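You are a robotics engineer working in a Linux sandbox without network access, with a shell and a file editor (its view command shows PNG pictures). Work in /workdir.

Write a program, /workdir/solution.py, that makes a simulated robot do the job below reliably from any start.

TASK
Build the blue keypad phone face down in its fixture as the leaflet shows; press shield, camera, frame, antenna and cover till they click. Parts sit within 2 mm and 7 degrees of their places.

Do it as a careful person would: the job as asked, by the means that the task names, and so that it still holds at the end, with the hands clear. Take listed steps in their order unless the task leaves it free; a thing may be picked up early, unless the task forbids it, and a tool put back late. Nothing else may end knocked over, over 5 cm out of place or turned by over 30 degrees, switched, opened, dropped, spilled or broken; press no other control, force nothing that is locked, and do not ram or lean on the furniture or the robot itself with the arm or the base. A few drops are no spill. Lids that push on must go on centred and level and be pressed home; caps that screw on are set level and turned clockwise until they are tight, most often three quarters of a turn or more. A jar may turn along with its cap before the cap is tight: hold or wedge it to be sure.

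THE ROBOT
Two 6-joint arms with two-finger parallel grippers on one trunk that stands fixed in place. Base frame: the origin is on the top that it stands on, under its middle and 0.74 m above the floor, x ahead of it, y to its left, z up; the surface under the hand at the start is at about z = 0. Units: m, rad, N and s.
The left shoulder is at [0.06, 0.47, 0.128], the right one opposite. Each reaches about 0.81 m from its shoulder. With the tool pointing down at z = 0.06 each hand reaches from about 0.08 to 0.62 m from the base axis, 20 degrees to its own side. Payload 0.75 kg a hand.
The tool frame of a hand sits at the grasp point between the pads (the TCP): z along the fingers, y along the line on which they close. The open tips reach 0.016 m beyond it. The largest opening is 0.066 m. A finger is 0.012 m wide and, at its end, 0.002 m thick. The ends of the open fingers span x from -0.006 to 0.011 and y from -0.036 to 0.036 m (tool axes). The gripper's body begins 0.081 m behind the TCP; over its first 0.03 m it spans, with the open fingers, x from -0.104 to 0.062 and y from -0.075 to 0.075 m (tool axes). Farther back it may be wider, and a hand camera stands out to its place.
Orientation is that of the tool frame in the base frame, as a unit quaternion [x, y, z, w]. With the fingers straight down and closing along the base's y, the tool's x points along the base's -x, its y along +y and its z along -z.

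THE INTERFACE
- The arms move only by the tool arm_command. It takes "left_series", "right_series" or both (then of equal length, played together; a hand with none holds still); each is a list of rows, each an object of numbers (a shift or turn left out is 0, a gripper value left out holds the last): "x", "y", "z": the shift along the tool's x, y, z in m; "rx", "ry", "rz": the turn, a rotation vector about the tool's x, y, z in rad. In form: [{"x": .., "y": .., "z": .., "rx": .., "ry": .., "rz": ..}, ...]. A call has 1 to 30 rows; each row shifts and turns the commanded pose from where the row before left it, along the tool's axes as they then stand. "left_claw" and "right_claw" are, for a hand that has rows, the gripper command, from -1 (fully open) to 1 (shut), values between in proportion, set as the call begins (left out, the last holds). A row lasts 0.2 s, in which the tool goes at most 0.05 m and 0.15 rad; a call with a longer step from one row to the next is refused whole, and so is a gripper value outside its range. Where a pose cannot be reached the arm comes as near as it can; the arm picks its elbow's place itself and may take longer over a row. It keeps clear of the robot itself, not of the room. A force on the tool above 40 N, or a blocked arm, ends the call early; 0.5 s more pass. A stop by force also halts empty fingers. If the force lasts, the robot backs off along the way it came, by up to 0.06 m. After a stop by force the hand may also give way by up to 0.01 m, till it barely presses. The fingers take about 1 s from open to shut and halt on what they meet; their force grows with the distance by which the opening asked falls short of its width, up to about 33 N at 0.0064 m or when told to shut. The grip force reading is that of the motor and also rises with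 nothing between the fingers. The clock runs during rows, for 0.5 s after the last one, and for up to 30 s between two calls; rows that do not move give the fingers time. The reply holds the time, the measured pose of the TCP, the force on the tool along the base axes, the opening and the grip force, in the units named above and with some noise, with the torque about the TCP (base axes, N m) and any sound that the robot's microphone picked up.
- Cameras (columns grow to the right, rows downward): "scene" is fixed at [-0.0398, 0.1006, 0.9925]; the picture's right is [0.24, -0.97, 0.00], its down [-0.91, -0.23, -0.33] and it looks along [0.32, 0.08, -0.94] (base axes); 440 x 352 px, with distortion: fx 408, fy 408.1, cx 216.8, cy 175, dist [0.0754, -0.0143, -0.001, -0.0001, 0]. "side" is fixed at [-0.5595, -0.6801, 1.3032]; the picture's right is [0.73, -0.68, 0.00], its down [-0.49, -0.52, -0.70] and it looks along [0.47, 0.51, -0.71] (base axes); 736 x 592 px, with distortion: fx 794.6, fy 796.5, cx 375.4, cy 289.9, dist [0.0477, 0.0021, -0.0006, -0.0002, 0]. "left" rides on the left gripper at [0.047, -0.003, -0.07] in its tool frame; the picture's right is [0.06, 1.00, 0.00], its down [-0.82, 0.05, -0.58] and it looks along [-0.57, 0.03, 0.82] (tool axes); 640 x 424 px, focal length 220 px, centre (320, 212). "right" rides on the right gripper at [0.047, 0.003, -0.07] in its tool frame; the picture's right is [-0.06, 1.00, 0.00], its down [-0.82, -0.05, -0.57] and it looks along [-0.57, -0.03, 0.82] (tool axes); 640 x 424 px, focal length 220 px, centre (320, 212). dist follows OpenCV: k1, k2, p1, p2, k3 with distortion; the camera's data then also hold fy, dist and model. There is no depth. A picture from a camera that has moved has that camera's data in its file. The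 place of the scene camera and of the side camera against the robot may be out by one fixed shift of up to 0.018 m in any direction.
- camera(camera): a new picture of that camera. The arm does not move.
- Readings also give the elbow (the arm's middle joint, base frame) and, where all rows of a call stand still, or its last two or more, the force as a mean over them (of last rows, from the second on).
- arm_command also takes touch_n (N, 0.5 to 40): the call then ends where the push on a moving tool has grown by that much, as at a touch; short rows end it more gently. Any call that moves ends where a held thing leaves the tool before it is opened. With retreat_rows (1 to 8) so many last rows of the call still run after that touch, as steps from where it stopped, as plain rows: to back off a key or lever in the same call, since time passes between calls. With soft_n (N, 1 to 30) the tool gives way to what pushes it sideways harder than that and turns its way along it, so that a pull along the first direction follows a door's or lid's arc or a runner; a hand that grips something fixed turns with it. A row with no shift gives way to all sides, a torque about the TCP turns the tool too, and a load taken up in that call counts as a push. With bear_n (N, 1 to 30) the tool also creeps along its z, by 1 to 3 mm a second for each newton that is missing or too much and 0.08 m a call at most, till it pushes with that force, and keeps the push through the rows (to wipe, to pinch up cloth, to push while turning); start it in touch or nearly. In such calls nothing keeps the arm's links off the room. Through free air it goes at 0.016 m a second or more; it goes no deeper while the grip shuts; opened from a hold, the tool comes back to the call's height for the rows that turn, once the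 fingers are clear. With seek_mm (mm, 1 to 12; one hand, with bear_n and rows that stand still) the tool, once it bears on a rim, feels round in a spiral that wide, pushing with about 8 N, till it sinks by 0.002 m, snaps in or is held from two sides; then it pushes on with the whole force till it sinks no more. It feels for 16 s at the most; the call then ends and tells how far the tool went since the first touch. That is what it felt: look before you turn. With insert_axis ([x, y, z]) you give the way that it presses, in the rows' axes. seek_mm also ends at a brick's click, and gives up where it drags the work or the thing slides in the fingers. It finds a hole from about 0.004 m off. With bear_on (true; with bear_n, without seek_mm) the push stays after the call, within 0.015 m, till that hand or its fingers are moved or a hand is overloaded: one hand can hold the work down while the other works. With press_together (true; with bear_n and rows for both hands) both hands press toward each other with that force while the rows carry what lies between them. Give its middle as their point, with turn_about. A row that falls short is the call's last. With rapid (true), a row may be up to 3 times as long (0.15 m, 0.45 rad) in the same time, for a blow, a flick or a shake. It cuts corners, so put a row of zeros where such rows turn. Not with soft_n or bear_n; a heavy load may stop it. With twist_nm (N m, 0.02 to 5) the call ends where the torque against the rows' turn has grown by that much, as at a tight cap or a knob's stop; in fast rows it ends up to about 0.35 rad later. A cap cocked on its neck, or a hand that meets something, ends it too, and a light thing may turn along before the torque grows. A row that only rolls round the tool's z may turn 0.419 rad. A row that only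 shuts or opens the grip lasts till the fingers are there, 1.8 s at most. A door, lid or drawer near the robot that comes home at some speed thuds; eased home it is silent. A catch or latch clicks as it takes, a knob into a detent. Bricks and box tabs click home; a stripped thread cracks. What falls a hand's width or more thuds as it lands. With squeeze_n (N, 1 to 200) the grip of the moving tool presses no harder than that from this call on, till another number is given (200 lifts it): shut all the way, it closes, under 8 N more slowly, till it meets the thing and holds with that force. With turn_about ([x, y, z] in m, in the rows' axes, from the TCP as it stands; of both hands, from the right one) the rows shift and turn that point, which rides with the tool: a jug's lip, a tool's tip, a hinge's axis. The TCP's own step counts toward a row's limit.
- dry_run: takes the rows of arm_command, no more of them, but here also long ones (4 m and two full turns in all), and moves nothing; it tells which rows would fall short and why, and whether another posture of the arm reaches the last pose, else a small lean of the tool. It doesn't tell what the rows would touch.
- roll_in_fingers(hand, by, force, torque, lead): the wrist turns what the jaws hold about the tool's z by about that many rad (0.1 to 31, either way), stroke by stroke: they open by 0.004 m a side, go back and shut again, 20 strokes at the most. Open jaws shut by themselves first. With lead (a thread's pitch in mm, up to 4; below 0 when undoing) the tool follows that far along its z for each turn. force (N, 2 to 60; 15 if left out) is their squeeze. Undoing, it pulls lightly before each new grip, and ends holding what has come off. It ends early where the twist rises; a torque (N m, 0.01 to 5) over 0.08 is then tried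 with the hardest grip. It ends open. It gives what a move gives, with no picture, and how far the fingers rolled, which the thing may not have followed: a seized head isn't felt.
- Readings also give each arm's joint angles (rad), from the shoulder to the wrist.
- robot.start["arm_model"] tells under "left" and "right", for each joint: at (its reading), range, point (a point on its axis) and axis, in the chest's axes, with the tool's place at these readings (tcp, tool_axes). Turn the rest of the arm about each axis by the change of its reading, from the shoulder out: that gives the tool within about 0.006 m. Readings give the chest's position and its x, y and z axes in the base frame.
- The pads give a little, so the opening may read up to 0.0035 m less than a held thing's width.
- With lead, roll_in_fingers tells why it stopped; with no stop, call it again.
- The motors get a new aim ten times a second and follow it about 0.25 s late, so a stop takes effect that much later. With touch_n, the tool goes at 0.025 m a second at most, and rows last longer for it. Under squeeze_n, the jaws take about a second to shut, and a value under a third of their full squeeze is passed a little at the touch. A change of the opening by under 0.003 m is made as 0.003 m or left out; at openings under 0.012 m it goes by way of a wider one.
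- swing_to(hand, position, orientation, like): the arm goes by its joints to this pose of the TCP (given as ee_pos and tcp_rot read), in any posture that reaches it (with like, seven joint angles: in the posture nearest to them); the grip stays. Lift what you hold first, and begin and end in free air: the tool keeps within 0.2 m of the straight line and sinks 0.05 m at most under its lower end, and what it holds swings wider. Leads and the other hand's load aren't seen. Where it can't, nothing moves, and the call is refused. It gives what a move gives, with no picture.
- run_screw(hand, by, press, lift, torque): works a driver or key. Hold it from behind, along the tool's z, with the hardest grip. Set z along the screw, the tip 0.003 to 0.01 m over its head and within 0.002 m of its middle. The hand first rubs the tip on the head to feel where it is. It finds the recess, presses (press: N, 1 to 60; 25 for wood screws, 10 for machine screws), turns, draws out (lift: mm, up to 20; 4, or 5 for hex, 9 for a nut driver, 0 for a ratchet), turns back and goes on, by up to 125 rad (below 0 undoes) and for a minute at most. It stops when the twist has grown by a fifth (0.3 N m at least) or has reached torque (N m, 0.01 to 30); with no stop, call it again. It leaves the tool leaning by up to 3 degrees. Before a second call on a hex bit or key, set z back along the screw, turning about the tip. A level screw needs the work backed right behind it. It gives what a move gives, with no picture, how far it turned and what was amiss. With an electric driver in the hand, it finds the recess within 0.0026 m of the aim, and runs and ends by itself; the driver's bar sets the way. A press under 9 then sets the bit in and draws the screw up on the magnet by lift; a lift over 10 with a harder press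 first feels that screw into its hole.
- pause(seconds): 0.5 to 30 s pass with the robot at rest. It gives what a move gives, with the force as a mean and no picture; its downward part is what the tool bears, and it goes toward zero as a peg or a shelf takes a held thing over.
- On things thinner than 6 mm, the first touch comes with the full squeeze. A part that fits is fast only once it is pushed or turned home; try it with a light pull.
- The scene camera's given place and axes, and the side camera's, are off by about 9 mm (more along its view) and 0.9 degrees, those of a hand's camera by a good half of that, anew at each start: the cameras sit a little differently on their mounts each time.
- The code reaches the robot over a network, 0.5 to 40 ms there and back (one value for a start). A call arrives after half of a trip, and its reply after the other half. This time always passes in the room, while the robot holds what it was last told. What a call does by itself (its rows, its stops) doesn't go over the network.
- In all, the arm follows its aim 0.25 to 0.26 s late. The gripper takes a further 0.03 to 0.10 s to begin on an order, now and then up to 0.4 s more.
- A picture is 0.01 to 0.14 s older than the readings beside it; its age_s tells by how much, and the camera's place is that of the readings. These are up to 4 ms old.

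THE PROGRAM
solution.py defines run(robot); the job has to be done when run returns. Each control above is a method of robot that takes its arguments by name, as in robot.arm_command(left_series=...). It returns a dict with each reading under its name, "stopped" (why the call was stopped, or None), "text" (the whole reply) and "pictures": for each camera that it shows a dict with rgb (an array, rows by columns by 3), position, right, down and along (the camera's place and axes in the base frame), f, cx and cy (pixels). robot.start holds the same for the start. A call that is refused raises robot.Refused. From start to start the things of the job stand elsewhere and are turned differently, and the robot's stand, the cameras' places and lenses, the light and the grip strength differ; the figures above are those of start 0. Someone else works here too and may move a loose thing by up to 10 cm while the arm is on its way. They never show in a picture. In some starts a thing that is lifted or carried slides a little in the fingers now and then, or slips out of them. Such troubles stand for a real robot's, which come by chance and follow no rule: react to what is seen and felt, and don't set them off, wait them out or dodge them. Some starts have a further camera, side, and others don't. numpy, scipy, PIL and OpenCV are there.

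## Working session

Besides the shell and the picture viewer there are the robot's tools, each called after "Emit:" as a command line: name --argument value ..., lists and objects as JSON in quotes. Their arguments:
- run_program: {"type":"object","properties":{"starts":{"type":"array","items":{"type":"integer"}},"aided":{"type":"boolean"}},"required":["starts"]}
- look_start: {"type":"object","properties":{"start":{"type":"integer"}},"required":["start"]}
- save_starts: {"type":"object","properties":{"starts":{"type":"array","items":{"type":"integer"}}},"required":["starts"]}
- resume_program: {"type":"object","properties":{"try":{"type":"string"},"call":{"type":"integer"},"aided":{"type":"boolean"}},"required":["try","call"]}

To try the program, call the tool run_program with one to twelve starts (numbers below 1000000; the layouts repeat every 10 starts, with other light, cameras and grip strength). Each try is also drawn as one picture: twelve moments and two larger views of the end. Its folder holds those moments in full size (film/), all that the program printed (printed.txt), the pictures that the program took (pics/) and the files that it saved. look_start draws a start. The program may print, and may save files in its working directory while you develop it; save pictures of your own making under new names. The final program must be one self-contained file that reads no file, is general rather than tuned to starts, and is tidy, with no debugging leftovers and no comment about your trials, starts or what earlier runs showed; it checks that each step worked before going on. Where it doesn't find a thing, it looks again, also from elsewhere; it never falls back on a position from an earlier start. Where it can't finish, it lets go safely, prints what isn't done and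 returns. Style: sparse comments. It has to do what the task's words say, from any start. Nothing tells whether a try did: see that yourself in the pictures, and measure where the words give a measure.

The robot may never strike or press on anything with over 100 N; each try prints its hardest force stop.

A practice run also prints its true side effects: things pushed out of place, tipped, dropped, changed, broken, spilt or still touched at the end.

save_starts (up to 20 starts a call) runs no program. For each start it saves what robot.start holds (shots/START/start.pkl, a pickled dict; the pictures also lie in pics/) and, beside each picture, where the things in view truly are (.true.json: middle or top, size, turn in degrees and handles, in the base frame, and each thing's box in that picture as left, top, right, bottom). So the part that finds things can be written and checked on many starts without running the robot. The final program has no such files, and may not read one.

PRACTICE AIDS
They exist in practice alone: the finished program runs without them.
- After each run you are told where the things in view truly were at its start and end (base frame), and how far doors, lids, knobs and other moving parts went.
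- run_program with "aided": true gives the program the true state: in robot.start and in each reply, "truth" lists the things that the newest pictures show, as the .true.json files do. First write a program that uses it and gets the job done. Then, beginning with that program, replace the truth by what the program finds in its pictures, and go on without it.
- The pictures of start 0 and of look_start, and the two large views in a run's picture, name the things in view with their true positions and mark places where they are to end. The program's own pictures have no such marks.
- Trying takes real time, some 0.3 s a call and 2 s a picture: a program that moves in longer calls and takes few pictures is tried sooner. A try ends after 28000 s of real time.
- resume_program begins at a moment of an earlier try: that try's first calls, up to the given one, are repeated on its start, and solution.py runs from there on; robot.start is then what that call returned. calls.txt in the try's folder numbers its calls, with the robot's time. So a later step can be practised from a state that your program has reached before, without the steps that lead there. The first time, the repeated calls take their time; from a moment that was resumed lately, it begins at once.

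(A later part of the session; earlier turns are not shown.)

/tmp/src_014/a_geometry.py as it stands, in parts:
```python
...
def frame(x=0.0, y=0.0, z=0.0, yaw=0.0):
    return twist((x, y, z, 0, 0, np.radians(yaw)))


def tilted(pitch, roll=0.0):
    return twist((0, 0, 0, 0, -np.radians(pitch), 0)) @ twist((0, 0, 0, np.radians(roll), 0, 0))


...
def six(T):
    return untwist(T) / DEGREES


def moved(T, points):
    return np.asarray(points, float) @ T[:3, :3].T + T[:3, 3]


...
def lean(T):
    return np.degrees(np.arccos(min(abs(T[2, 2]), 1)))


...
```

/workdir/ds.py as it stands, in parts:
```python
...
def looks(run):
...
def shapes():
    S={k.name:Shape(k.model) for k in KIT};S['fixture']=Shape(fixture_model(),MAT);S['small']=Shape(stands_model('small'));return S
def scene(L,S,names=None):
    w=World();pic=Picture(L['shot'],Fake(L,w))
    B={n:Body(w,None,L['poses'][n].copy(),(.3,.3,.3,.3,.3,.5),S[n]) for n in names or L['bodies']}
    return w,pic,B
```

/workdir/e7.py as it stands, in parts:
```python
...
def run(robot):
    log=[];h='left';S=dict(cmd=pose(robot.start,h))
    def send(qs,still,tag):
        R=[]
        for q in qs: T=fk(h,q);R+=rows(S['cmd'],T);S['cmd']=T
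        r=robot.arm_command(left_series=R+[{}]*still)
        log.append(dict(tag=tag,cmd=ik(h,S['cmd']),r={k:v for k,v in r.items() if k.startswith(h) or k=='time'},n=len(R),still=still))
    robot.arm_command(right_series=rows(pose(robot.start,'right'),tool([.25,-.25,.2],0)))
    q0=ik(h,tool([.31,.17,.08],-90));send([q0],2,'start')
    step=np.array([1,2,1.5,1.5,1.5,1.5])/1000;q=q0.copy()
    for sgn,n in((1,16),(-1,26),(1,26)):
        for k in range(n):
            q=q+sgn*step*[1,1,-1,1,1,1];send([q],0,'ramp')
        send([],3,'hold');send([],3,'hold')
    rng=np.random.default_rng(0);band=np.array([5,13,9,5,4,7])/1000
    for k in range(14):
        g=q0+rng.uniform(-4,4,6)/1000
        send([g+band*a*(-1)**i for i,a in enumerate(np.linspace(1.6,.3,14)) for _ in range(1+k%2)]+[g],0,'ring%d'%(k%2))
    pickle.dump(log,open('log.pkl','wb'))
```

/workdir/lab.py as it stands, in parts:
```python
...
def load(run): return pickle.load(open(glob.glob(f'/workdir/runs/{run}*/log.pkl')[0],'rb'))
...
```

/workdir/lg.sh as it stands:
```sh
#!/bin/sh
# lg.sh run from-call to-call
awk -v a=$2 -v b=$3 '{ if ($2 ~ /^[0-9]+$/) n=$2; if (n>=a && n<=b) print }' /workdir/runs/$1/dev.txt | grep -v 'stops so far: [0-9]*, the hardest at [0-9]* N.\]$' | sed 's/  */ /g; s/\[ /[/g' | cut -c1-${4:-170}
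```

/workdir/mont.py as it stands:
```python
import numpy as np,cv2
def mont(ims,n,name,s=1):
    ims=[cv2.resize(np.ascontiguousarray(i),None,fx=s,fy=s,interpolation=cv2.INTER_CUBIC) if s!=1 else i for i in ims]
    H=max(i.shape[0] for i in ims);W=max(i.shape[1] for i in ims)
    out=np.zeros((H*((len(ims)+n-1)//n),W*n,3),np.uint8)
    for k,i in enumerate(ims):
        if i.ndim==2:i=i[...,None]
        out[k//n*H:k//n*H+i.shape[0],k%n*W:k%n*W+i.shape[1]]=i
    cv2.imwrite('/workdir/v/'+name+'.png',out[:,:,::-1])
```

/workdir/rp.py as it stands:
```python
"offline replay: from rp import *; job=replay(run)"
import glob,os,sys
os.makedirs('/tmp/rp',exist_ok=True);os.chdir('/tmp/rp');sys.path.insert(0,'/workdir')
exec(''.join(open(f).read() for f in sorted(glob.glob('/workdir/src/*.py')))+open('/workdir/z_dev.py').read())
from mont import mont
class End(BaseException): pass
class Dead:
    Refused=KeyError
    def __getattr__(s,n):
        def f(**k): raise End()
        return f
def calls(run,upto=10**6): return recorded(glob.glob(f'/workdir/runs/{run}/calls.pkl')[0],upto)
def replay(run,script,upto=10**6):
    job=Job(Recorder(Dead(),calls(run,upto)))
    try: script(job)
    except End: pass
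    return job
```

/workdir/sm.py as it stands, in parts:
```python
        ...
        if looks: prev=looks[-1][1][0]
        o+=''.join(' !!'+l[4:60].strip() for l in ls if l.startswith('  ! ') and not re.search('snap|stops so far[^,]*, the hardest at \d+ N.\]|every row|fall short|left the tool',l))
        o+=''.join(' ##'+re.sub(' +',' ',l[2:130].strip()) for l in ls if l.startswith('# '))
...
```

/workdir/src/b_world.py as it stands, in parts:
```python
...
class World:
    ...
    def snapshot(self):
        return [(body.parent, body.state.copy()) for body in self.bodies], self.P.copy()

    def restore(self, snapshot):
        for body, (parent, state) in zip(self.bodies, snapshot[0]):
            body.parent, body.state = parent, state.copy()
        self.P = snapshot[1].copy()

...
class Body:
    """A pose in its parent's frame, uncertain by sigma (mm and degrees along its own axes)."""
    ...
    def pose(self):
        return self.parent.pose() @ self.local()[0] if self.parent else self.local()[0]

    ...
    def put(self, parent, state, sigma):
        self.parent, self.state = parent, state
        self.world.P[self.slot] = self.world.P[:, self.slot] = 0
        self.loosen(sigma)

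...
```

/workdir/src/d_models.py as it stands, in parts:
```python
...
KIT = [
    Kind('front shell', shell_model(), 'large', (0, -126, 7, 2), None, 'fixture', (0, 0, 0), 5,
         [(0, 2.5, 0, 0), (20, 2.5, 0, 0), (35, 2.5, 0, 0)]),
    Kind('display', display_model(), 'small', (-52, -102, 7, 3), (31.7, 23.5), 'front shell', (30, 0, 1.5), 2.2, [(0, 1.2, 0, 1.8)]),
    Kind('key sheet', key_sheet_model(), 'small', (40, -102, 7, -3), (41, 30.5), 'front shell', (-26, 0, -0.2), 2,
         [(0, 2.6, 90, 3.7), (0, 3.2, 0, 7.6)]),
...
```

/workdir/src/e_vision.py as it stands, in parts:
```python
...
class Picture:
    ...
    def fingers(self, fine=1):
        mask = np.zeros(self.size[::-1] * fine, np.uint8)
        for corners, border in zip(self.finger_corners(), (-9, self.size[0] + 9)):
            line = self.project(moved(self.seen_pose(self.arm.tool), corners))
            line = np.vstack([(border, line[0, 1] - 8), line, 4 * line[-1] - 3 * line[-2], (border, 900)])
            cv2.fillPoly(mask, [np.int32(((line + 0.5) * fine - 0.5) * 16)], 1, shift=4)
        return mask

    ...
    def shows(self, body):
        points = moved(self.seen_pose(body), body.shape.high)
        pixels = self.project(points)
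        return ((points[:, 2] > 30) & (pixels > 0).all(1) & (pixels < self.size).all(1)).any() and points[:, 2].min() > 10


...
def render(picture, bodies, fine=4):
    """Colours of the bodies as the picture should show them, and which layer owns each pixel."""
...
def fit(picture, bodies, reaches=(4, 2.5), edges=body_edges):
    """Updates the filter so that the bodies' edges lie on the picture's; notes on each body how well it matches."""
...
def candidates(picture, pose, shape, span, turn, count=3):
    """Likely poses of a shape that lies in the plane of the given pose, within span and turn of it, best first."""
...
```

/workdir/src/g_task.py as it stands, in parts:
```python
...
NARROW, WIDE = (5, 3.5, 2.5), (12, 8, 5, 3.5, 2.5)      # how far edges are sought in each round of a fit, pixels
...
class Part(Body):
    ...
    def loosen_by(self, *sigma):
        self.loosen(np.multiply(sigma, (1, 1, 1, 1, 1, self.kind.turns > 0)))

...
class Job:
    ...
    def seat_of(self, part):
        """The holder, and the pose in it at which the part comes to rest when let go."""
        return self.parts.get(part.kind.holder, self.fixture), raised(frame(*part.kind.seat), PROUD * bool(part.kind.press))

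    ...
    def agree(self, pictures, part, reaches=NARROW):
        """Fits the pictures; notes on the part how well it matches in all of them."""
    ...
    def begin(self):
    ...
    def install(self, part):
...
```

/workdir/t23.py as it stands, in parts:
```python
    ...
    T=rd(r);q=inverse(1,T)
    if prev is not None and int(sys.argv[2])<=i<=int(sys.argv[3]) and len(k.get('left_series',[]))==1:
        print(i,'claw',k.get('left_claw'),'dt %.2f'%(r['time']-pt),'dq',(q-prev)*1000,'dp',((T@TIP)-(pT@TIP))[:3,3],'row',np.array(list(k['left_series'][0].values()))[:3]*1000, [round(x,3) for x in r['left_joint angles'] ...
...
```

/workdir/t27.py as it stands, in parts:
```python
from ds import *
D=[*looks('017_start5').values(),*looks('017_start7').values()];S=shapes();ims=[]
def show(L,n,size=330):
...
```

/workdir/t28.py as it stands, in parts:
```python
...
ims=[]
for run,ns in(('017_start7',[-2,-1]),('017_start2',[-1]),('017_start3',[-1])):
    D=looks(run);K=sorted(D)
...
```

View /workdir/v/a.png

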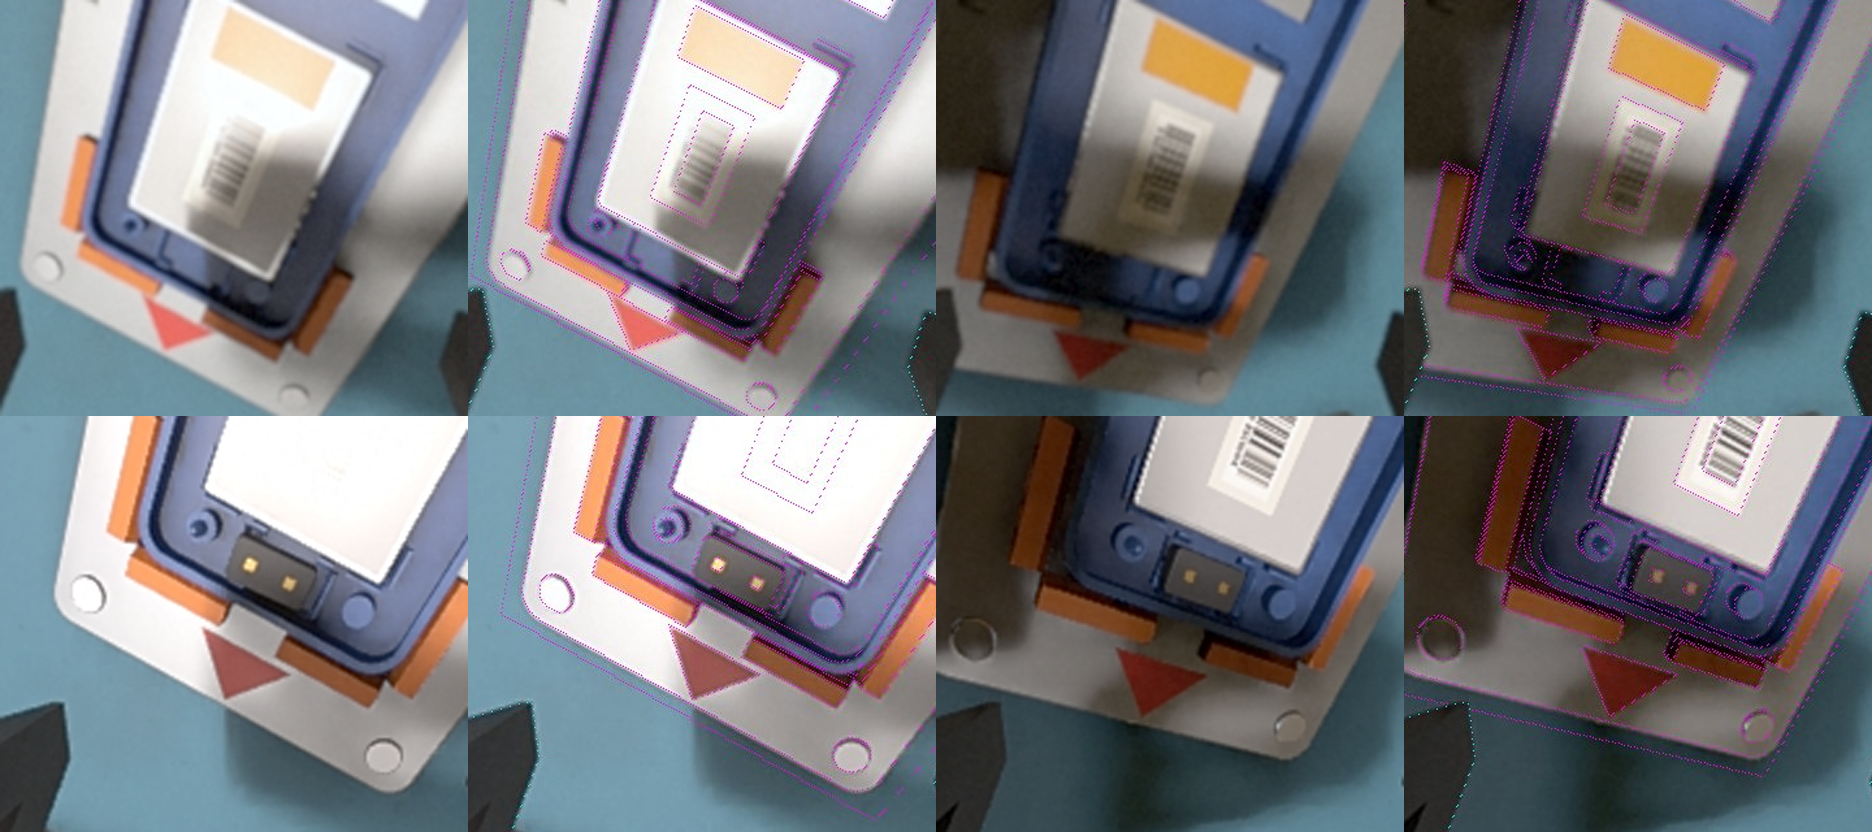

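```bash
cd /workdir; cat ds.py; cat > t30.py <<'E'
from rp import *
import pickle
class Stop(BaseException): pass
run,upto,name=sys.argv[1],int(sys.argv[2]),sys.argv[3]
old=Job.side_views
def sv(job,part):
    pics=old(job,part)
    if job.left.robot.n>=upto: raise Stop(job,pics)
    return pics
Job.side_views=sv
def script(job):
    job.begin()
    for p in job.parts.values(): job.install(p)
try: replay(run,script)
except Stop as s: job,pics=s.args
job.left.robot=job.right.robot=type('R',(),{})()
job.left.robot.truth={};job.left.robot.n=0
part=job.parts[name];holder,seat=job.seat_of(part);job.quiet=1
s0=job.world.snapshot()
def show(t,m): print(t,'%.3f'%m,six(inv(holder.pose()@seat)@part.pose()))
for t,T in [('flat',np.eye(4))]+[(f'tilt{a}',frame(1.5,0,np.radians(abs(a))*part.shape.half[0])@tilted(a)) for a in(1,2,3,4,-3)]:
    for sig in((.3,.3,.2,.3,.3,1),(2,2,1.5,3,3,3)):
        job.world.restore(s0);part.put(holder,seat@T,np.zeros(6));part.loosen_by(*sig)
        job.agree(pics,part,WIDE[:-1] if sig[0]>1 else NARROW);m=job.agree(pics,part,WIDE[-1:]);show(t+str(sig[0]),m)
E
python -W ignore t30.py 020_start1 84 display
```

```text
"recorded pictures with the filter's poses"
from rp import *
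def looks(run):
    d={}
    with open(f'/workdir/runs/{run}/poses.pkl','rb') as f:
        while True:
            try: r=pickle.load(f)
            except EOFError: break
            d[r[0]]=dict(n=r[0],arm=r[1],cam=r[2],tool=r[3],opening=r[4],poses=r[5],bodies=r[6])
    for i,c in enumerate(calls(run)):
        if i in d: d[i]['shot']=list(c[2]['pictures'].values())[0]
    return d
def top(L,pose,box,z,s=4,gamma=.6):
    x,y=np.meshgrid(np.arange(box[0],box[1],1/s),np.arange(box[3],box[2],-1/s))
    p=moved(inv(L['cam'])@pose,np.stack([x,y,np.full_like(x,z)],-1));sh=L['shot']
    g=np.float32(p[...,:2]/np.maximum(p[...,2:],5)*sh['f']+(sh['cx']-.5,sh['cy']-.5))
    im=cv2.remap(sh['rgb'],g,None,cv2.INTER_CUBIC);return np.uint8(255*(im/255)**gamma)
def grid(im,box,s,step=10,col=(255,0,0)):
    for x in range(int(np.ceil(box[0]/step))*step,int(box[1]),step):
        for y in range(int(np.ceil(box[2]/step))*step,int(box[3]),step):
            cv2.circle(im,(int((x-box[0])*s),int((box[3]-y)*s)),1 if x or y else 3,col,-1)
    return im
class Fake:
    def __init__(s,L,world):
        s.opening=L['opening'];s.mount=np.eye(4);s.name=L['arm']
        s.tool=Body(world,None,L['tool'],(.2,.2,.2,.05,.05,.05));s.camera=Body(world,s.tool,inv(L['tool'])@L['cam'],(.05,)*3+(.02,)*3)
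    def assume(s,r): pass
def shapes():
    S={k.name:Shape(k.model) for k in KIT};S['fixture']=Shape(fixture_model(),MAT);S['small']=Shape(stands_model('small'));return S
def scene(L,S,names=None):
    w=World();pic=Picture(L['shot'],Fake(L,w))
    B={n:Body(w,None,L['poses'][n].copy(),(.3,.3,.3,.3,.3,.5),S[n]) for n in names or L['bodies']}
    return w,pic,B
flat0.3 0.796 [ 1.33  0.01  0.79 -0.35 -0.96  0.02]
flat2 0.812 [ 1.37 -0.03  1.43 -1.82 -3.97  0.02]
tilt10.3 0.805 [ 1.4   0.01  0.96 -0.34 -1.78  0.04]
tilt12 0.816 [ 1.38 -0.02  1.46 -1.66 -3.93  0.04]
tilt20.3 0.823 [ 1.39  0.01  1.13 -0.33 -2.55  0.06]
tilt22 0.821 [ 1.38 -0.02  1.5  -1.64 -4.09  0.01]
tilt30.3 0.816 [ 1.38  0.01  1.32 -0.37 -3.27  0.02]
tilt32 0.825 [ 1.39 -0.04  1.49 -1.76 -4.21  0.04]
tilt40.3 0.826 [ 1.37  0.    1.51 -0.38 -4.03  0.01]
tilt42 0.826 [ 1.38 -0.02  1.51 -1.69 -4.16  0.  ]
tilt-30.3 0.742 [ 1.3   0.04  1.42  0.03  1.66 -0.13]
tilt-32 0.820 [ 1.37 -0.04  1.51 -1.78 -3.88  0.02]
```

```bash
cd /workdir; ./lg.sh 020_start3 85 100 220; sed -n '92,97p' runs/020_start3/calls.txt | cut -c1-250; cat > t31.py <<'E'
from rp import *
for run in('017_start2','017_start3','020_start3'):
    C=list(calls(run))
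    for i,c in enumerate(C[1:],1):
        if 'left the tool' in c[2]['text'] or 'thud' in c[2]['text']:
            print(run,i,len(c[1].get('left_series',c[1].get('right_series',[]))),c[2]['text'][:900].replace('\n',' | '));print(' prev',C[i-2][2]['text'][:330].replace('\n',' | '))
E
python t31.py
```

```text
 look 85 l fixt 0.63/270 stands 0.84/64 front 0.72/454 displa 0.76/453 microp 0.57/18 earpie 0.92/24 shield 0.72/11 motor 0.53/15 ringer 0.82/38 batter 0.82/90 antenn 0.81/38 back c 0.87/21
 tips->part [-16.14 -2.19 -49.88 -18.08 -2.65 -19.08] seat->part [-0.05 -0.3 -0.16 -0.17 0.12 -0.09] open 66.0 F [1.5 -4.2 -0.9] true [1.24 -2.04 0.66] -90.0 0
INSTALL 85 t=122 ['key sheet']
PICK 85 t=122 ['left', 'key sheet']
 grip 86 65.0 ->66.0 0.1
 go 87 t=126 True [190.13 -35.22 41.18] [-1.19 -0.38 -2.14 0.14 0.09 -0.08]
 look 88 l fixt 0.47/186 stands 0.85/171 front 0.74/33 key sh 0.77/374 microp 0.70/11 shield 0.72/81 camera 0.87/25 torch 0.83/20 motor 0.45/17 batter 0.89/78 antenn 0.71/46
 tips->part [1.54 0.04 -26.43 0.23 0.02 -90.04] seat->part [232.19 -120.21 4.44 0.09 0.11 -29.33] open 66.0 F [0. -0.1 2.6] true [-0.37 -0.74 0.34] -119.0 0
 settle 89 True 1 [0.02 0.84 -1.02 0.03 0.09 0.15] F [0.7 -9.2 -1.5] sag [2.05 -10.55 1.72 9.62 -2.74 -0.52]
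 look 90 l fixt 0.45/87 stands 0.84/208 key sh 0.72/414 microp 0.78/12 shield 0.75/93 camera 0.90/24 torch 0.87/16 motor 0.65/18 batter 0.87/84 antenn 0.69/50
 tips->part [0.51 -1.45 -10.53 0.08 -0.06 -90.07] seat->part [232.22 -120.18 4.42 0.11 0.13 -29.33] open 66.0 F [0.7 -9.2 -1.5] true [-0.39 -0.73 0.35] -119.0 0
 settle 92 True 2 [0.31 -0.24 -0. -0.25 -0.05 0.04] F [1.9 -9. -1.6] sag [1.79 -12.72 0.66 13.14 -2.74 -2.36]
 grip 93 0 ->54.5 11.6
 go 94 t=134 True [190.82 -34.76 35.16] [-0.44 -0.08 -0.71 -0.03 0.1 0.09]
 look 95 l fixt 0.43/169 stands 0.82/194 front 0.81/13 key sh 0.75/418 shield 0.76/82 camera 0.92/26 torch 0.76/25 motor 0.58/17 batter 0.89/81 antenn 0.61/24
 tips->part [0.48 -0.03 -2.48 0.68 0.29 -89.88] seat->part [230.66 -119.66 23.72 0.35 0.45 -29.36] open 54.5 F [-0.7 -0.1 -3. ] true [0.03 -1.28 0. ] -119.0 0
PLACE 95 t=134 ['left', 'key sheet']
 ! 96 stopped in row 6 (left hand): the held thing left the tool; the commanded pose is now the measured one ['stopped in row 6 (left hand): the held thing left the tool; the commanded pose is now the measured one']
# the key sheet slipped out of the fingers
SEEK 96 t=137 ['key sheet']
 go 97 t=140 True [330. 340. 150.] [0.37 -3.3 0.64 -1.08 -1.38 0.01]
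 go 98 t=143 True [193.74 -26.12 94.72] [0.67 0.8 0.05 -0.68 0.19 -0.08]
 sightings 99 0.79(227 33 7 -101) 0.58(227 34 7 85) 0.46(228 44 7 85) 0.26(290 -11 7 169) true (array([226., 28., 5.]), -97.0, 13)
 go 100 t=148 True [260. -390. 140.] [0.88 1.89 -0.97 0.74 -0.63 0.45]
 look 99 r fixt 0.58/250 stands 0.64/124 front 0.76/154 displa 0.64/67 key sh 0.87/897 earpie 0.81/19 main b 0.63/80 shield 0.62/97 camera 0.78/51 inner 0.73/97 torch 0.80/35 motor 0.45/26 batter 0.75/159
 tips->part [346.67 233.6 -134.18 17.26 -2.66 -156.33] seat->part [166.99 -84.32 3.41 4.95 12.47 -7.21] open 66.0 F [3.6 1.8 0. ] true [0.15 -2.71 -6.56] -97.0 13
# confirm True 0.87 [225.8 30.7 11.6] -96 lean 13 true [226. 28. 5.] -97.0 13
92 131.5 s arm_command
93 133.0 s arm_command
94 134.3 s arm_command
95 134.3 s camera
96 137.0 s arm_command
97 139.7 s arm_command
017_start2 156 6 time: 258.8 | left_ee_pos: [0.1599, -0.0759, 0.0529] | left_tcp_rot: [-0.103, 0.994, -0.027, -0.008] | left_force: [0.7, -5.2, -0.1] | left_ft_torque: [0.01, -0.02, -0.03] | left_gripper_width: 0.0289 | left_gripper_force: 0.2 | left_joint angles: [1.382, 0.757, 0.0, 0.99, 0.021, 1.342, 1.585] | left_elbow: [0.1071, 0.225, 0.305] | right_ee_pos: [0.2593, -0.399, 0.1509] | right_tcp_rot: [-0.516, 0.856, -0.018, -0.019] | right_force: [-0.2, 0.2, -0.5] | right_ft_torque: [-0.01, 0.01, 0.03] | right_gripper_width: 0.0573 | right_gripper_force: 0.0 | right_joint angles: [0.382, -0.436, 0.0, 2.258, -0.042, 1.351, -0.695] | right_elbow: [-0.0071, -0.4969, 0.425] | left joints allow a turn about the tool's z of: [4.538, -1.396] | chest position: [0.0, 0.0002, 0.1279] | chest axes: [[1.0, 0.0, 0.0], [0.0, 1.0, 0.0], [0.0, 0.0, 1.0]] | stopped in row 3 (left hand): the held thing left the tool; the commanded pose is now the measured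 on
 prev time: 255.9 | left_ee_pos: [0.1587, -0.0735, 0.0369] | left_tcp_rot: [-0.105, 0.994, -0.024, -0.009] | left_force: [-0.6, 2.2, -1.3] | left_ft_torque: [-0.07, 0.05, 0.05] | left_gripper_width: 0.0651 | left_gripper_force: 0.1 | left_joint angles: [1.384, 0.766, 0.0, 1.028, 0.024, 1.302, 1.587] | left_elbow: [0.1071, 0.223, 0.3031] | right_ee_pos:
017_start3 122 7 time: 187.3 | left_ee_pos: [0.3113, 0.1951, 0.0328] | left_tcp_rot: [0.018, 1.0, 0.003, 0.002] | left_force: [-0.8, -0.2, -1.2] | left_ft_torque: [-0.04, -0.09, 0.03] | left_gripper_width: 0.0185 | left_gripper_force: 0.1 | left_joint angles: [0.834, 0.236, 0.0, 1.951, -0.007, 0.958, 0.801] | left_elbow: [0.146, 0.375, 0.4061] | right_ee_pos: [0.26, -0.3885, 0.1547] | right_tcp_rot: [-0.493, 0.87, 0.011, 0.001] | right_force: [0.1, 0.4, 0.8] | right_ft_torque: [0.01, -0.01, -0.04] | right_gripper_width: 0.066 | right_gripper_force: 0.0 | right_joint angles: [0.368, -0.443, 0.0, 2.25, 0.023, 1.339, -0.67] | right_elbow: [-0.01, -0.497, 0.4248] | left joints allow a turn about the tool's z of: [3.84, -2.269] | chest position: [0.0001, 0.0001, 0.1281] | chest axes: [[1.0, 0.0, 0.0], [0.0, 1.0, 0.0], [0.0, 0.0, 1.0]] | stopped in row 4 (left hand): the held thing left the tool; the commanded pose is now the measured one
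 prev time: 183.0 | left_ee_pos: [0.3111, 0.1943, 0.0313] | left_tcp_rot: [0.02, 1.0, -0.003, 0.007] | left_force: [1.3, -1.7, -1.1] | left_ft_torque: [0.11, 0.04, 0.03] | left_gripper_width: 0.0545 | left_gripper_force: 12.6 | left_joint angles: [0.836, 0.232, 0.0, 1.963, -0.007, 0.934, 0.799] | left_elbow: [0.1451, 0.376, 0.4059] | right_ee_pos: [0.2
020_start3 96 11 time: 137.0 | left_ee_pos: [0.2528, 0.0809, 0.0585] | left_tcp_rot: [0.137, 0.991, -0.004, 0.003] | left_force: [-1.2, 2.8, 0.5] | left_ft_torque: [-0.07, -0.04, 0.0] | left_gripper_width: 0.0307 | left_gripper_force: 0.0 | left_joint angles: [1.11, 0.361, 0.0, 1.655, 0.002, 1.117, 0.834] | left_elbow: [0.132, 0.325, 0.388] | right_ee_pos: [0.2601, -0.3872, 0.1595] | right_tcp_rot: [-0.493, 0.87, 0.017, 0.005] | right_force: [0.3, 0.9, 0.3] | right_ft_torque: [-0.01, 0.01, -0.04] | right_gripper_width: 0.066 | right_gripper_force: 0.1 | right_joint angles: [0.361, -0.452, 0.0, 2.239, 0.035, 1.351, -0.679] | right_elbow: [-0.012, -0.4971, 0.4239] | left joints allow a turn about the tool's z of: [3.84, -2.094] | chest position: [0.0001, 0.0001, 0.1281] | chest axes: [[1.0, 0.0, 0.0], [0.0, 1.0, 0.0], [0.0, 0.0, 1.0]] | stopped in row 6 (left hand): the held thing left the tool; the commanded pose is now the measured one
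 prev time: 134.3 | left_ee_pos: [0.1912, -0.0396, 0.0492] | left_tcp_rot: [0.268, 0.963, -0.001, 0.007] | left_force: [-0.7, -0.1, -3.0] | left_ft_torque: [-0.05, -0.04, 0.01] | left_gripper_width: 0.0545 | left_gripper_force: 11.3 | left_joint angles: [1.323, 0.675, 0.0, 1.152, -0.012, 1.307, 0.782] | left_elbow: [0.1169, 0.243, 0.3248] | right_ee_po
020_start3 529 5 time: 733.0 | left_ee_pos: [0.3099, 0.2242, 0.0514] | left_tcp_rot: [0.724, 0.69, 0.005, 0.013] | left_force: [-0.2, 0.5, 0.5] | left_ft_torque: [-0.04, -0.01, -0.03] | left_gripper_width: 0.0442 | left_gripper_force: 0.1 | left_joint angles: [0.782, 0.126, 0.0, 2.037, -0.01, 0.955, -0.833] | left_elbow: [0.129, 0.4022, 0.418] | right_ee_pos: [0.256, -0.3902, 0.1546] | right_tcp_rot: [-0.494, 0.869, 0.014, -0.008] | right_force: [1.7, -0.4, 0.8] | right_ft_torque: [-0.04, 0.04, -0.01] | right_gripper_width: 0.0442 | right_gripper_force: 0.1 | right_joint angles: [0.363, -0.447, 0.0, 2.255, 0.026, 1.356, -0.677] | right_elbow: [-0.011, -0.4971, 0.424] | left joints allow a turn about the tool's z of: [2.094, -3.84] | chest position: [0.0001, 0.0001, 0.1281] | chest axes: [[1.0, 0.0, 0.0], [0.0, 1.0, 0.0], [0.0, 0.0, 1.0]] | stopped in row 3 (left hand): the held thing left the tool; the commanded pose is now the measured one
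 prev time: 730.3 | left_ee_pos: [0.3091, 0.221, 0.0389] | left_tcp_rot: [0.723, 0.69, 0.0, 0.013] | left_force: [-0.3, -1.7, 3.3] | left_ft_torque: [0.06, 0.08, 0.05] | left_gripper_width: 0.0413 | left_gripper_force: 12.0 | left_joint angles: [0.785, 0.154, 0.0, 2.049, -0.002, 0.915, -0.833] | left_elbow: [0.1342, 0.396, 0.4149] | right_ee_pos: [0.25
```

```bash
cd /workdir; cat > t32.py <<'E'
# positives and hard negatives for part identification
from ds import *
import random
S=shapes();random.seed(int(sys.argv[1]));out=[]
RUNS=[('020_start3',9999),('020_start4',9999),('020_start6',368),('020_start7',330),('020_start2',225),('020_start1',90),('017_start5',9999),('017_start7',9999),('016_start0',9999)]
names=[k.name for k in KIT if S[k.name].radius<40];KN={k.name:k for k in KIT}
def refit(L,name,pose):
    w,pic,B=scene(L,S);b=B.get(name) or Body(w,None,pose,np.zeros(6),S[name]);B[name]=b
    b.put(None,pose,(4,4,6,6,6,7*(KN[name].turns>0)));bs=[x for n,x in B.items() if pic.shows(x)]
    if b not in bs: return
    fit(pic,bs,(8,5,4,2.5));return b.match,b.seen,b.pose()
for run,upto in RUNS[int(sys.argv[1])::2]:
    try: D=looks(run)
    except Exception as e: print(run,e);continue
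    K=[k for k in D if 20<k<upto and D[k]['opening']>50]
    for k in random.sample(K,min(len(K),14)):
        L=D[k];w,pic,B=scene(L,S);ground=moved(L['cam'],(0,0,1))-L['cam'][:3,3];mid=L['cam'][:3,3]+ground*(7-L['cam'][2,3])/ground[2]
        for name in names:
            if name in L['bodies']:
                P=L['poses'][name];p=inv(L['cam'])@P
                if norm(p[:3,3])<190+1.5*S[name].radius and norm(p[:2,3])<0.8*p[2,3]:
                    r=refit(L,name,P)
                    if r and r[1]>12: out.append((run,k,name,1,*r,norm((r[2]-P)[:3,3])))
        for name in random.sample(names,4):
            t=KN[name].turns
            for sc,pose in candidates(pic,frame(*mid[:2],7,-90),S[name],140,180/t if t else 0,4):
                if norm((pose-L['poses'][name])[:2,3])>8:
                    r=refit(L,name,pose)
                    if r and r[0]*r[1]/(r[1]+6)>0.3 and norm((r[2]-L['poses'][name])[:2,3])>8: out.append((run,k,name,0,*r,0))
    print(run,len(out),flush=True)
pickle.dump(out,open(f'/workdir/ident{sys.argv[1]}.pkl','wb'))
E
export OMP_NUM_THREADS=1 OPENBLAS_NUM_THREADS=1; sed -i "s#os.makedirs('/tmp/rp',exist_ok=True);os.chdir('/tmp/rp')#_d='/tmp/rp'+os.environ.get('RP','');os.makedirs(_d,exist_ok=True);os.chdir(_d)#" rp.py; (RP=0 timeout 560 python -W ignore t32.py 0 & RP=1 timeout 560 python -W ignore t32.py 1; wait)
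```

```text
020_start3 116
020_start4 142
020_start7 239
020_start6 252
020_start1 341
020_start2 373
017_start7 451
017_start5 475
016_start0 [Errno 2] No such file or directory: '/workdir/runs/016_start0/poses.pkl'
```

```bash
cd /workdir; cat > t33.py <<'E'
from ds import *
S=shapes();I=pickle.load(open('/workdir/ident0.pkl','rb'))+pickle.load(open('/workdir/ident1.pkl','rb'))
out=[];D=None;cur=None
for run,k,name,pos,m,seen,pose,d in I:
    if run!=cur: D=looks(run);cur=run
    L=D[k];w,pic,B=scene(L,S,[name]);b=B[name];b.state=pose
    col,own,c,lay=render(pic,[b]);h,wd=own.shape
    rgb=pic.rgb[c[1]:c[1]+h,c[0]:c[0]+wd];free=cv2.dilate(pic.fingers(),np.ones((5,5),np.uint8))[c[1]:c[1]+h,c[0]:c[0]+wd]==0
    out.append(dict(run=run,k=k,name=name,pos=pos,m=m,seen=seen,col=col,own=own,rgb=rgb,free=free,d=d,lean=lean(pose),z=pose[2,3],lit=np.percentile(pic.rgb.reshape(-1,3),[50,75],axis=0),arm=L['arm'],all=np.log(pic.rgb+10).mean((0,1))))
pickle.dump(out,open('/workdir/ident.pkl','wb'))
E
python -W ignore t33.py; cat > t34.py <<'E'
import pickle,numpy as np,cv2
from mont import mont
X=pickle.load(open('ident.pkl','rb'));import collections
names=sorted({x['name'] for x in X})
for n in names:
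    p=[x['m'] for x in X if x['name']==n and x['pos']];q=[x['m'] for x in X if x['name']==n and not x['pos']]
    print(n,len(p),np.round(np.percentile(p,[0,10,50]),2) if p else '',len(q),np.round(np.percentile(q,[50,90,100]),2) if q else '')
rows=[]
for n in ['camera','earpiece','microphone','motor','torch','ringer','shield']:
    p=sorted([x for x in X if x['name']==n and x['pos']],key=lambda x:x['m'])[:7];q=sorted([x for x in X if x['name']==n and not x['pos']],key=lambda x:-x['m'])[:7]
    for grp in(p,q):
      for i in range(7):
        if i<len(grp):
            x=grp[i];im=cv2.resize(np.uint8(255*(x['rgb']/255)**.7),(120,120),interpolation=cv2.INTER_CUBIC);cv2.putText(im,'%d %.2f'%(x['pos'],x['m']),(2,12),0,.45,(255,0,255),1)
        else: im=np.zeros((120,120,3),np.uint8)
        rows.append(im)
mont(rows,14,'a')
E
python t34.py
```

```text
antenna 12 [0.64 0.66 0.8 ] 51 [0.61 0.84 0.95]
battery 6 [0.77 0.82 0.88] 108 [0.47 0.61 0.9 ]
camera 25 [0.4  0.57 0.72] 73 [0.61 0.75 0.97]
display 19 [0.   0.59 0.82] 68 [0.43 0.68 0.9 ]
earpiece 10 [0.71 0.86 0.91] 91 [0.63 0.96 0.98]
key sheet 37 [0.7  0.77 0.83] 82 [0.4  0.63 0.84]
microphone 17 [0.62 0.64 0.75] 53 [0.69 0.97 0.98]
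motor 15 [0.5  0.58 0.71] 54 [0.62 0.81 0.96]
ringer 17 [0.75 0.83 0.86] 42 [0.54 0.85 0.94]
shield 19 [0.67 0.71 0.76] 62 [0.51 0.77 0.97]
torch 16 [0.69 0.73 0.82] 49 [0.59 0.89 0.93]
```

View /workdir/v/a.png

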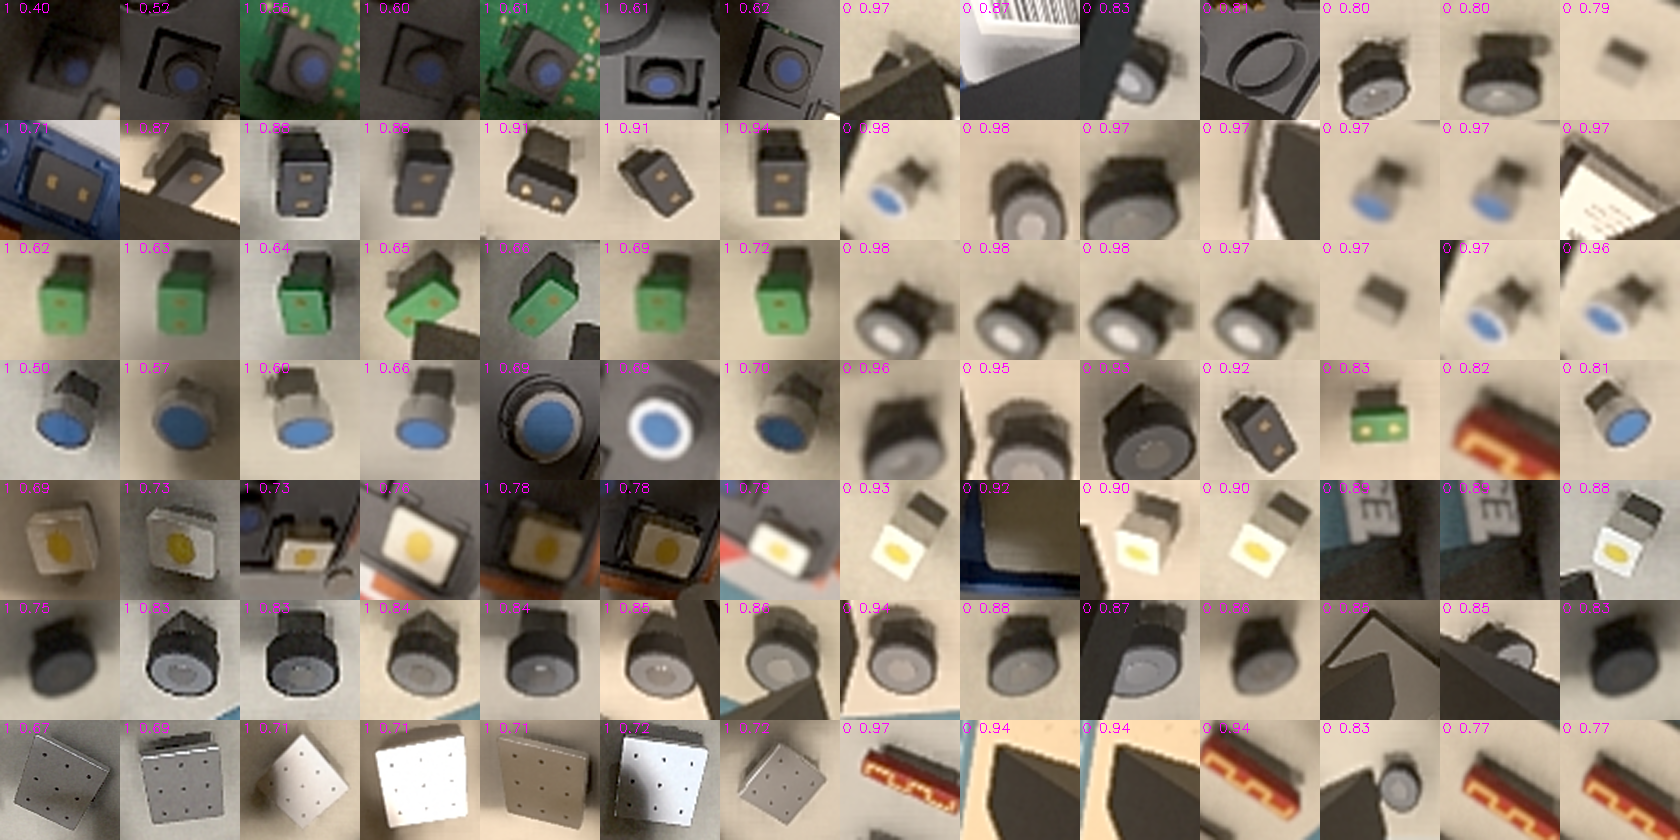

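```bash
cd /workdir; cat > t35.py <<'E'
from ds import *
S=shapes();I=pickle.load(open('/workdir/ident0.pkl','rb'))+pickle.load(open('/workdir/ident1.pkl','rb'))
X=pickle.load(open('/workdir/ident.pkl','rb'));cur=None
for (run,k,name,pos,m,seen,pose,d),x in zip(I,X):
    if run!=cur: D=looks(run);cur=run
    L=D[k];pr=lambda P:(lambda p:p[:2]/p[2]*220)(moved(inv(L['cam'])@P,(0,0,S[name].top)))
    p=moved(inv(L['cam'])@pose,(0,0,S[name].top));x['dist']=norm(p);x['off']=norm(pr(pose)-pr(L['poses'][name]))*p[2]/220/S[name].radius
    # overall cast from everything in view
    w,pic,B=scene(L,S);bs=[b for n,b in B.items() if n!=name]
    col,own,c,lay=render(pic,bs,1);h,wd=own.shape;rgb=pic.rgb[c[1]:c[1]+h,c[0]:c[0]+wd]
    ok=(own>0)&(pic.fingers()[c[1]:c[1]+h,c[0]:c[0]+wd]==0)&(rgb.max(2)<250)
    x['cast']=np.median(np.log(rgb[ok]+10)-np.log(col[ok]+10),axis=0) if ok.sum()>50 else np.zeros(3)
pickle.dump(X,open('/workdir/ident.pkl','wb'))
for run in sorted({x['run'] for x in X}):
    for a in('left','right'):
        c=np.array([x['cast'] for x in X if x['run']==run and x['arm']==a])
        if len(c): g=c.mean(1,keepdims=True);print(run,a,'grey',np.percentile(g,[5,50,95]),'chroma',np.median(c-g,0),(c-g).std(0))
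E
python -W ignore t35.py
```

```text
017_start5 left grey [-1.23 -0.82 -0.04] chroma [ 0.07  0.02 -0.06] [0.03 0.02 0.04]
017_start5 right grey [-0.2  -0.2  -0.05] chroma [ 0.04  0.01 -0.05] [0.02 0.   0.02]
017_start7 left grey [-1.35 -0.55 -0.01] chroma [ 0.13  0.02 -0.16] [0.13 0.02 0.14]
017_start7 right grey [-1.04 -0.19  0.04] chroma [ 0.05  0.02 -0.08] [0.02 0.01 0.02]
020_start1 left grey [-1.16 -0.4   0.36] chroma [-0.02  0.01  0.01] [0.04 0.01 0.05]
020_start1 right grey [-0.42 -0.11 -0.05] chroma [ 0.07  0.   -0.07] [0.01 0.   0.01]
020_start2 left grey [-1.24 -0.3   0.32] chroma [-0.01 -0.    0.01] [0.05 0.01 0.05]
020_start2 right grey [-1.06 -0.49  0.02] chroma [-0.03 -0.    0.03] [0.02 0.01 0.02]
020_start3 left grey [-1.22 -0.39 -0.08] chroma [ 0.04 -0.   -0.04] [0.05 0.02 0.05]
020_start3 right grey [-0.12 -0.12 -0.01] chroma [-0.    0.03 -0.03] [0.01 0.01 0.  ]
020_start4 left grey [-1.12 -0.25  0.29] chroma [ 0.05 -0.   -0.04] [0.05 0.02 0.05]
020_start4 right grey [-0.65 -0.17 -0.12] chroma [ 0.06  0.01 -0.08] [0.01 0.01 0.02]
020_start6 left grey [-1.14 -0.31  0.35] chroma [ 0.06  0.01 -0.04] [0.04 0.02 0.05]
020_start6 right grey [0.02 0.02 0.06] chroma [ 0.02  0.03 -0.05] [0.01 0.   0.01]
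020_start7 left grey [-0.97 -0.32  0.39] chroma [ 0.04  0.01 -0.05] [0.05 0.02 0.04]
020_start7 right grey [-0.49 -0.16 -0.03] chroma [ 0.05  0.02 -0.07] [0.03 0.01 0.03]
```

```bash
cd /workdir; cat > t36.py <<'E'
import pickle,numpy as np,cv2,sys
from mont import mont
np.set_printoptions(precision=2,suppress=True,linewidth=200)
X=[x for x in pickle.load(open('ident.pkl','rb')) if x['dist']<230 and (x['pos'] and x['m']>0 or x['off']>0.5) and x['seen']>12]
def feat(x,W=3,er=3):
    m=cv2.erode(np.uint8(x['own']>0),np.ones((er,er),np.uint8))>0;tot=m.sum();m&=x['free']
    if m.sum()<8 or m.sum()<.5*tot: return 0,1,0
    I=np.log(x['rgb'][m]+15);M=np.log(cv2.GaussianBlur(x['col'],(0,0),.65)[m]+15)
    sp=lambda A:(A.mean(1,keepdims=True),A-A.mean(1,keepdims=True))
    (gi,ci),(gm,cm)=sp(I),sp(M);ci=ci-(.03,0,-.03)
    a=np.c_[gi-gi.mean(),W*ci];b=np.c_[gm-gm.mean(),W*cm]
    ncc=(a*b).sum()/np.sqrt((a*a).sum()*(b*b).sum())
    return ncc,np.sqrt(((ci-cm)**2).sum(1).mean()),np.corrcoef(gi[:,0],gm[:,0])[0,1]
for x in X: x['f']=feat(x,float(sys.argv[1]),int(sys.argv[2]))
rows=[]
for n in sorted({x['name'] for x in X}):
    p=np.array([(*x['f'],x['f'][0]*x['m']) for x in X if x['name']==n and x['pos'] and x['f'][0]]);q=np.array([(*x['f'],x['f'][0]*x['m']) for x in X if x['name']==n and not x['pos']])
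    print('%-10s'%n,len(p),len(q),'ncc',np.percentile(p[:,0],[0,15,50]),np.percentile(q[:,0],[50,90,100]),'chroma',np.percentile(p[:,1],[50,100]),np.percentile(q[:,1],[0,10,50]),'prod',np.percentile(p[:,3],[0,15,50]),np.percentile(q[:,3],[50,90,100]))
for n in ['camera','earpiece','microphone','motor','torch','ringer','shield','display']:
    p=sorted([x for x in X if x['name']==n and x['pos'] and x['f'][0]],key=lambda x:x['f'][0]*x['m'])[:7];q=sorted([x for x in X if x['name']==n and not x['pos']],key=lambda x:-x['f'][0]*x['m'])[:7]
    for grp in(p,q):
      for i in range(7):
        if i<len(grp):
            x=grp[i];im=cv2.resize(np.uint8(255*(x['rgb']/255)**.7),(110,110),interpolation=cv2.INTER_CUBIC);cv2.putText(im,'%.2f %.2f'%(x['m'],x['f'][0]),(2,12),0,.45,(255,0,255),1)
        else: im=np.zeros((110,110,3),np.uint8)
        rows.append(im)
mont(rows,14,'a')
E
python t36.py 3 3; python t36.py 5 1;  python t36.py 5 3
```

```text
antenna    12 32 ncc [0.82 0.91 0.97] [-0.43  0.62  0.86] chroma [0.2  0.47] [0.42 0.69 0.98] prod [0.59 0.62 0.77] [-0.23  0.32  0.59]
battery    4 91 ncc [0.31 0.42 0.63] [0.13 0.8  0.94] chroma [0.09 0.19] [0.05 0.11 0.29] prod [0.26 0.38 0.54] [0.07 0.32 0.37]
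camera     25 53 ncc [0.5  0.57 0.69] [0.08 0.22 0.34] chroma [0.09 0.17] [0.18 0.2  0.22] prod [0.24 0.41 0.47] [0.04 0.13 0.2 ]
display    18 52 ncc [0.45 0.85 0.9 ] [0.   0.41 0.46] chroma [0.13 0.37] [0.08 0.22 0.42] prod [0.   0.59 0.74] [0.   0.17 0.24]
earpiece   10 39 ncc [0.5  0.63 0.68] [-0.02  0.38  0.49] chroma [0.11 0.15] [0.15 0.18 0.29] prod [0.44 0.54 0.63] [-0.01  0.24  0.28]
key sheet  36 65 ncc [-0.04  0.33  0.59] [0.   0.34 0.94] chroma [0.16 0.42] [0.06 0.14 1.  ] prod [-0.04  0.29  0.5 ] [0.   0.14 0.31]
microphone 17 26 ncc [0.86 0.88 0.93] [0.2  0.3  0.41] chroma [0.15 0.25] [0.42 0.43 0.48] prod [0.55 0.6  0.7 ] [0.09 0.19 0.21]
motor      15 22 ncc [0.86 0.88 0.93] [-0.31  0.55  0.76] chroma [0.1  0.16] [0.25 0.28 0.43] prod [0.45 0.56 0.63] [-0.18  0.25  0.29]
ringer     17 29 ncc [0.62 0.77 0.86] [0.25 0.62 0.8 ] chroma [0.08 0.14] [0.05 0.08 0.22] prod [0.54 0.68 0.73] [0.08 0.38 0.5 ]
shield     19 46 ncc [-0.85 -0.33  0.85] [0.22 0.77 0.8 ] chroma [0.08 0.17] [0.08 0.19 0.55] prod [-0.73 -0.23  0.61] [0.1  0.46 0.58]
torch      16 26 ncc [0.7  0.87 0.94] [0.24 0.41 0.51] chroma [0.13 0.24] [0.21 0.21 0.32] prod [0.55 0.66 0.79] [0.12 0.22 0.23]
antenna    12 32 ncc [0.85 0.92 0.97] [-0.47  0.72  0.87] chroma [0.2  0.45] [0.41 0.64 0.92] prod [0.59 0.63 0.78] [-0.22  0.32  0.67]
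battery    4 91 ncc [0.13 0.34 0.65] [0.   0.86 0.97] chroma [0.09 0.18] [0.05 0.11 0.3 ] prod [0.11 0.31 0.58] [0.   0.33 0.44]
camera     25 53 ncc [0.49 0.6  0.69] [0.16 0.31 0.37] chroma [0.1  0.18] [0.17 0.18 0.2 ] prod [0.23 0.41 0.5 ] [0.11 0.2  0.3 ]
display    18 52 ncc [0.58 0.86 0.92] [0.   0.45 0.55] chroma [0.13 0.36] [0.09 0.22 0.41] prod [0.   0.6  0.74] [0.   0.19 0.26]
earpiece   10 39 ncc [0.3  0.56 0.72] [-0.01  0.46  0.58] chroma [0.11 0.18] [0.14 0.16 0.28] prod [0.22 0.49 0.65] [-0.    0.25  0.36]
key sheet  36 65 ncc [-0.05  0.32  0.69] [0.   0.4  0.97] chroma [0.16 0.42] [0.06 0.14 1.  ] prod [-0.05  0.26  0.57] [0.   0.18 0.32]
microphone 17 26 ncc [0.83 0.89 0.92] [0.22 0.33 0.4 ] chroma [0.15 0.26] [0.37 0.39 0.45] prod [0.55 0.6  0.69] [0.1  0.19 0.23]
motor      15 22 ncc [0.85 0.89 0.94] [-0.19  0.49  0.74] chroma [0.09 0.14] [0.24 0.28 0.38] prod [0.45 0.57 0.65] [-0.09  0.22  0.28]
ringer     17 29 ncc [0.58 0.69 0.77] [0.22 0.56 0.69] chroma [0.09 0.14] [0.05 0.08 0.23] prod [0.5  0.56 0.68] [0.08 0.34 0.43]
shield     19 46 ncc [-0.84 -0.31  0.86] [0.25 0.78 0.82] chroma [0.08 0.17] [0.09 0.19 0.53] prod [-0.76 -0.22  0.67] [0.11 0.48 0.58]
torch      16 26 ncc [0.77 0.85 0.93] [0.29 0.44 0.52] chroma [0.12 0.23] [0.19 0.21 0.3 ] prod [0.61 0.66 0.78] [0.14 0.24 0.26]
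antenna    12 32 ncc [0.85 0.92 0.97] [-0.49  0.72  0.87] chroma [0.2  0.47] [0.42 0.69 0.98] prod [0.59 0.63 0.78] [-0.25  0.32  0.67]
battery    4 91 ncc [0.08 0.3  0.67] [0.01 0.88 0.97] chroma [0.09 0.19] [0.05 0.11 0.29] prod [0.07 0.28 0.58] [0.   0.34 0.44]
camera     25 53 ncc [0.49 0.56 0.75] [-0.01  0.09  0.39] chroma [0.09 0.17] [0.18 0.2  0.22] prod [0.23 0.44 0.5 ] [-0.01  0.06  0.21]
display    18 52 ncc [0.62 0.9  0.93] [0.   0.46 0.57] chroma [0.13 0.37] [0.08 0.22 0.42] prod [0.   0.6  0.76] [0.   0.19 0.26]
earpiece   10 39 ncc [0.54 0.62 0.69] [-0.03  0.4   0.52] chroma [0.11 0.15] [0.15 0.18 0.29] prod [0.48 0.54 0.64] [-0.01  0.23  0.29]
key sheet  36 65 ncc [-0.15  0.26  0.7 ] [0.   0.41 0.97] chroma [0.16 0.42] [0.06 0.14 1.  ] prod [-0.12  0.21  0.57] [0.   0.19 0.32]
microphone 17 26 ncc [0.87 0.91 0.94] [0.23 0.33 0.41] chroma [0.15 0.25] [0.42 0.43 0.48] prod [0.56 0.61 0.7 ] [0.1  0.2  0.22]
motor      15 22 ncc [0.88 0.92 0.95] [-0.32  0.61  0.77] chroma [0.1  0.16] [0.25 0.28 0.43] prod [0.46 0.57 0.67] [-0.19  0.27  0.3 ]
ringer     17 29 ncc [0.6  0.68 0.79] [0.21 0.56 0.68] chroma [0.08 0.14] [0.05 0.08 0.22] prod [0.52 0.6  0.68] [0.08 0.35 0.43]
shield     19 46 ncc [-0.94 -0.41  0.93] [0.22 0.82 0.84] chroma [0.08 0.17] [0.08 0.19 0.55] prod [-0.84 -0.29  0.67] [0.1  0.51 0.61]
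torch      16 26 ncc [0.8  0.87 0.95] [0.31 0.48 0.53] chroma [0.13 0.24] [0.21 0.21 0.32] prod [0.63 0.66 0.79] [0.16 0.24 0.27]
```

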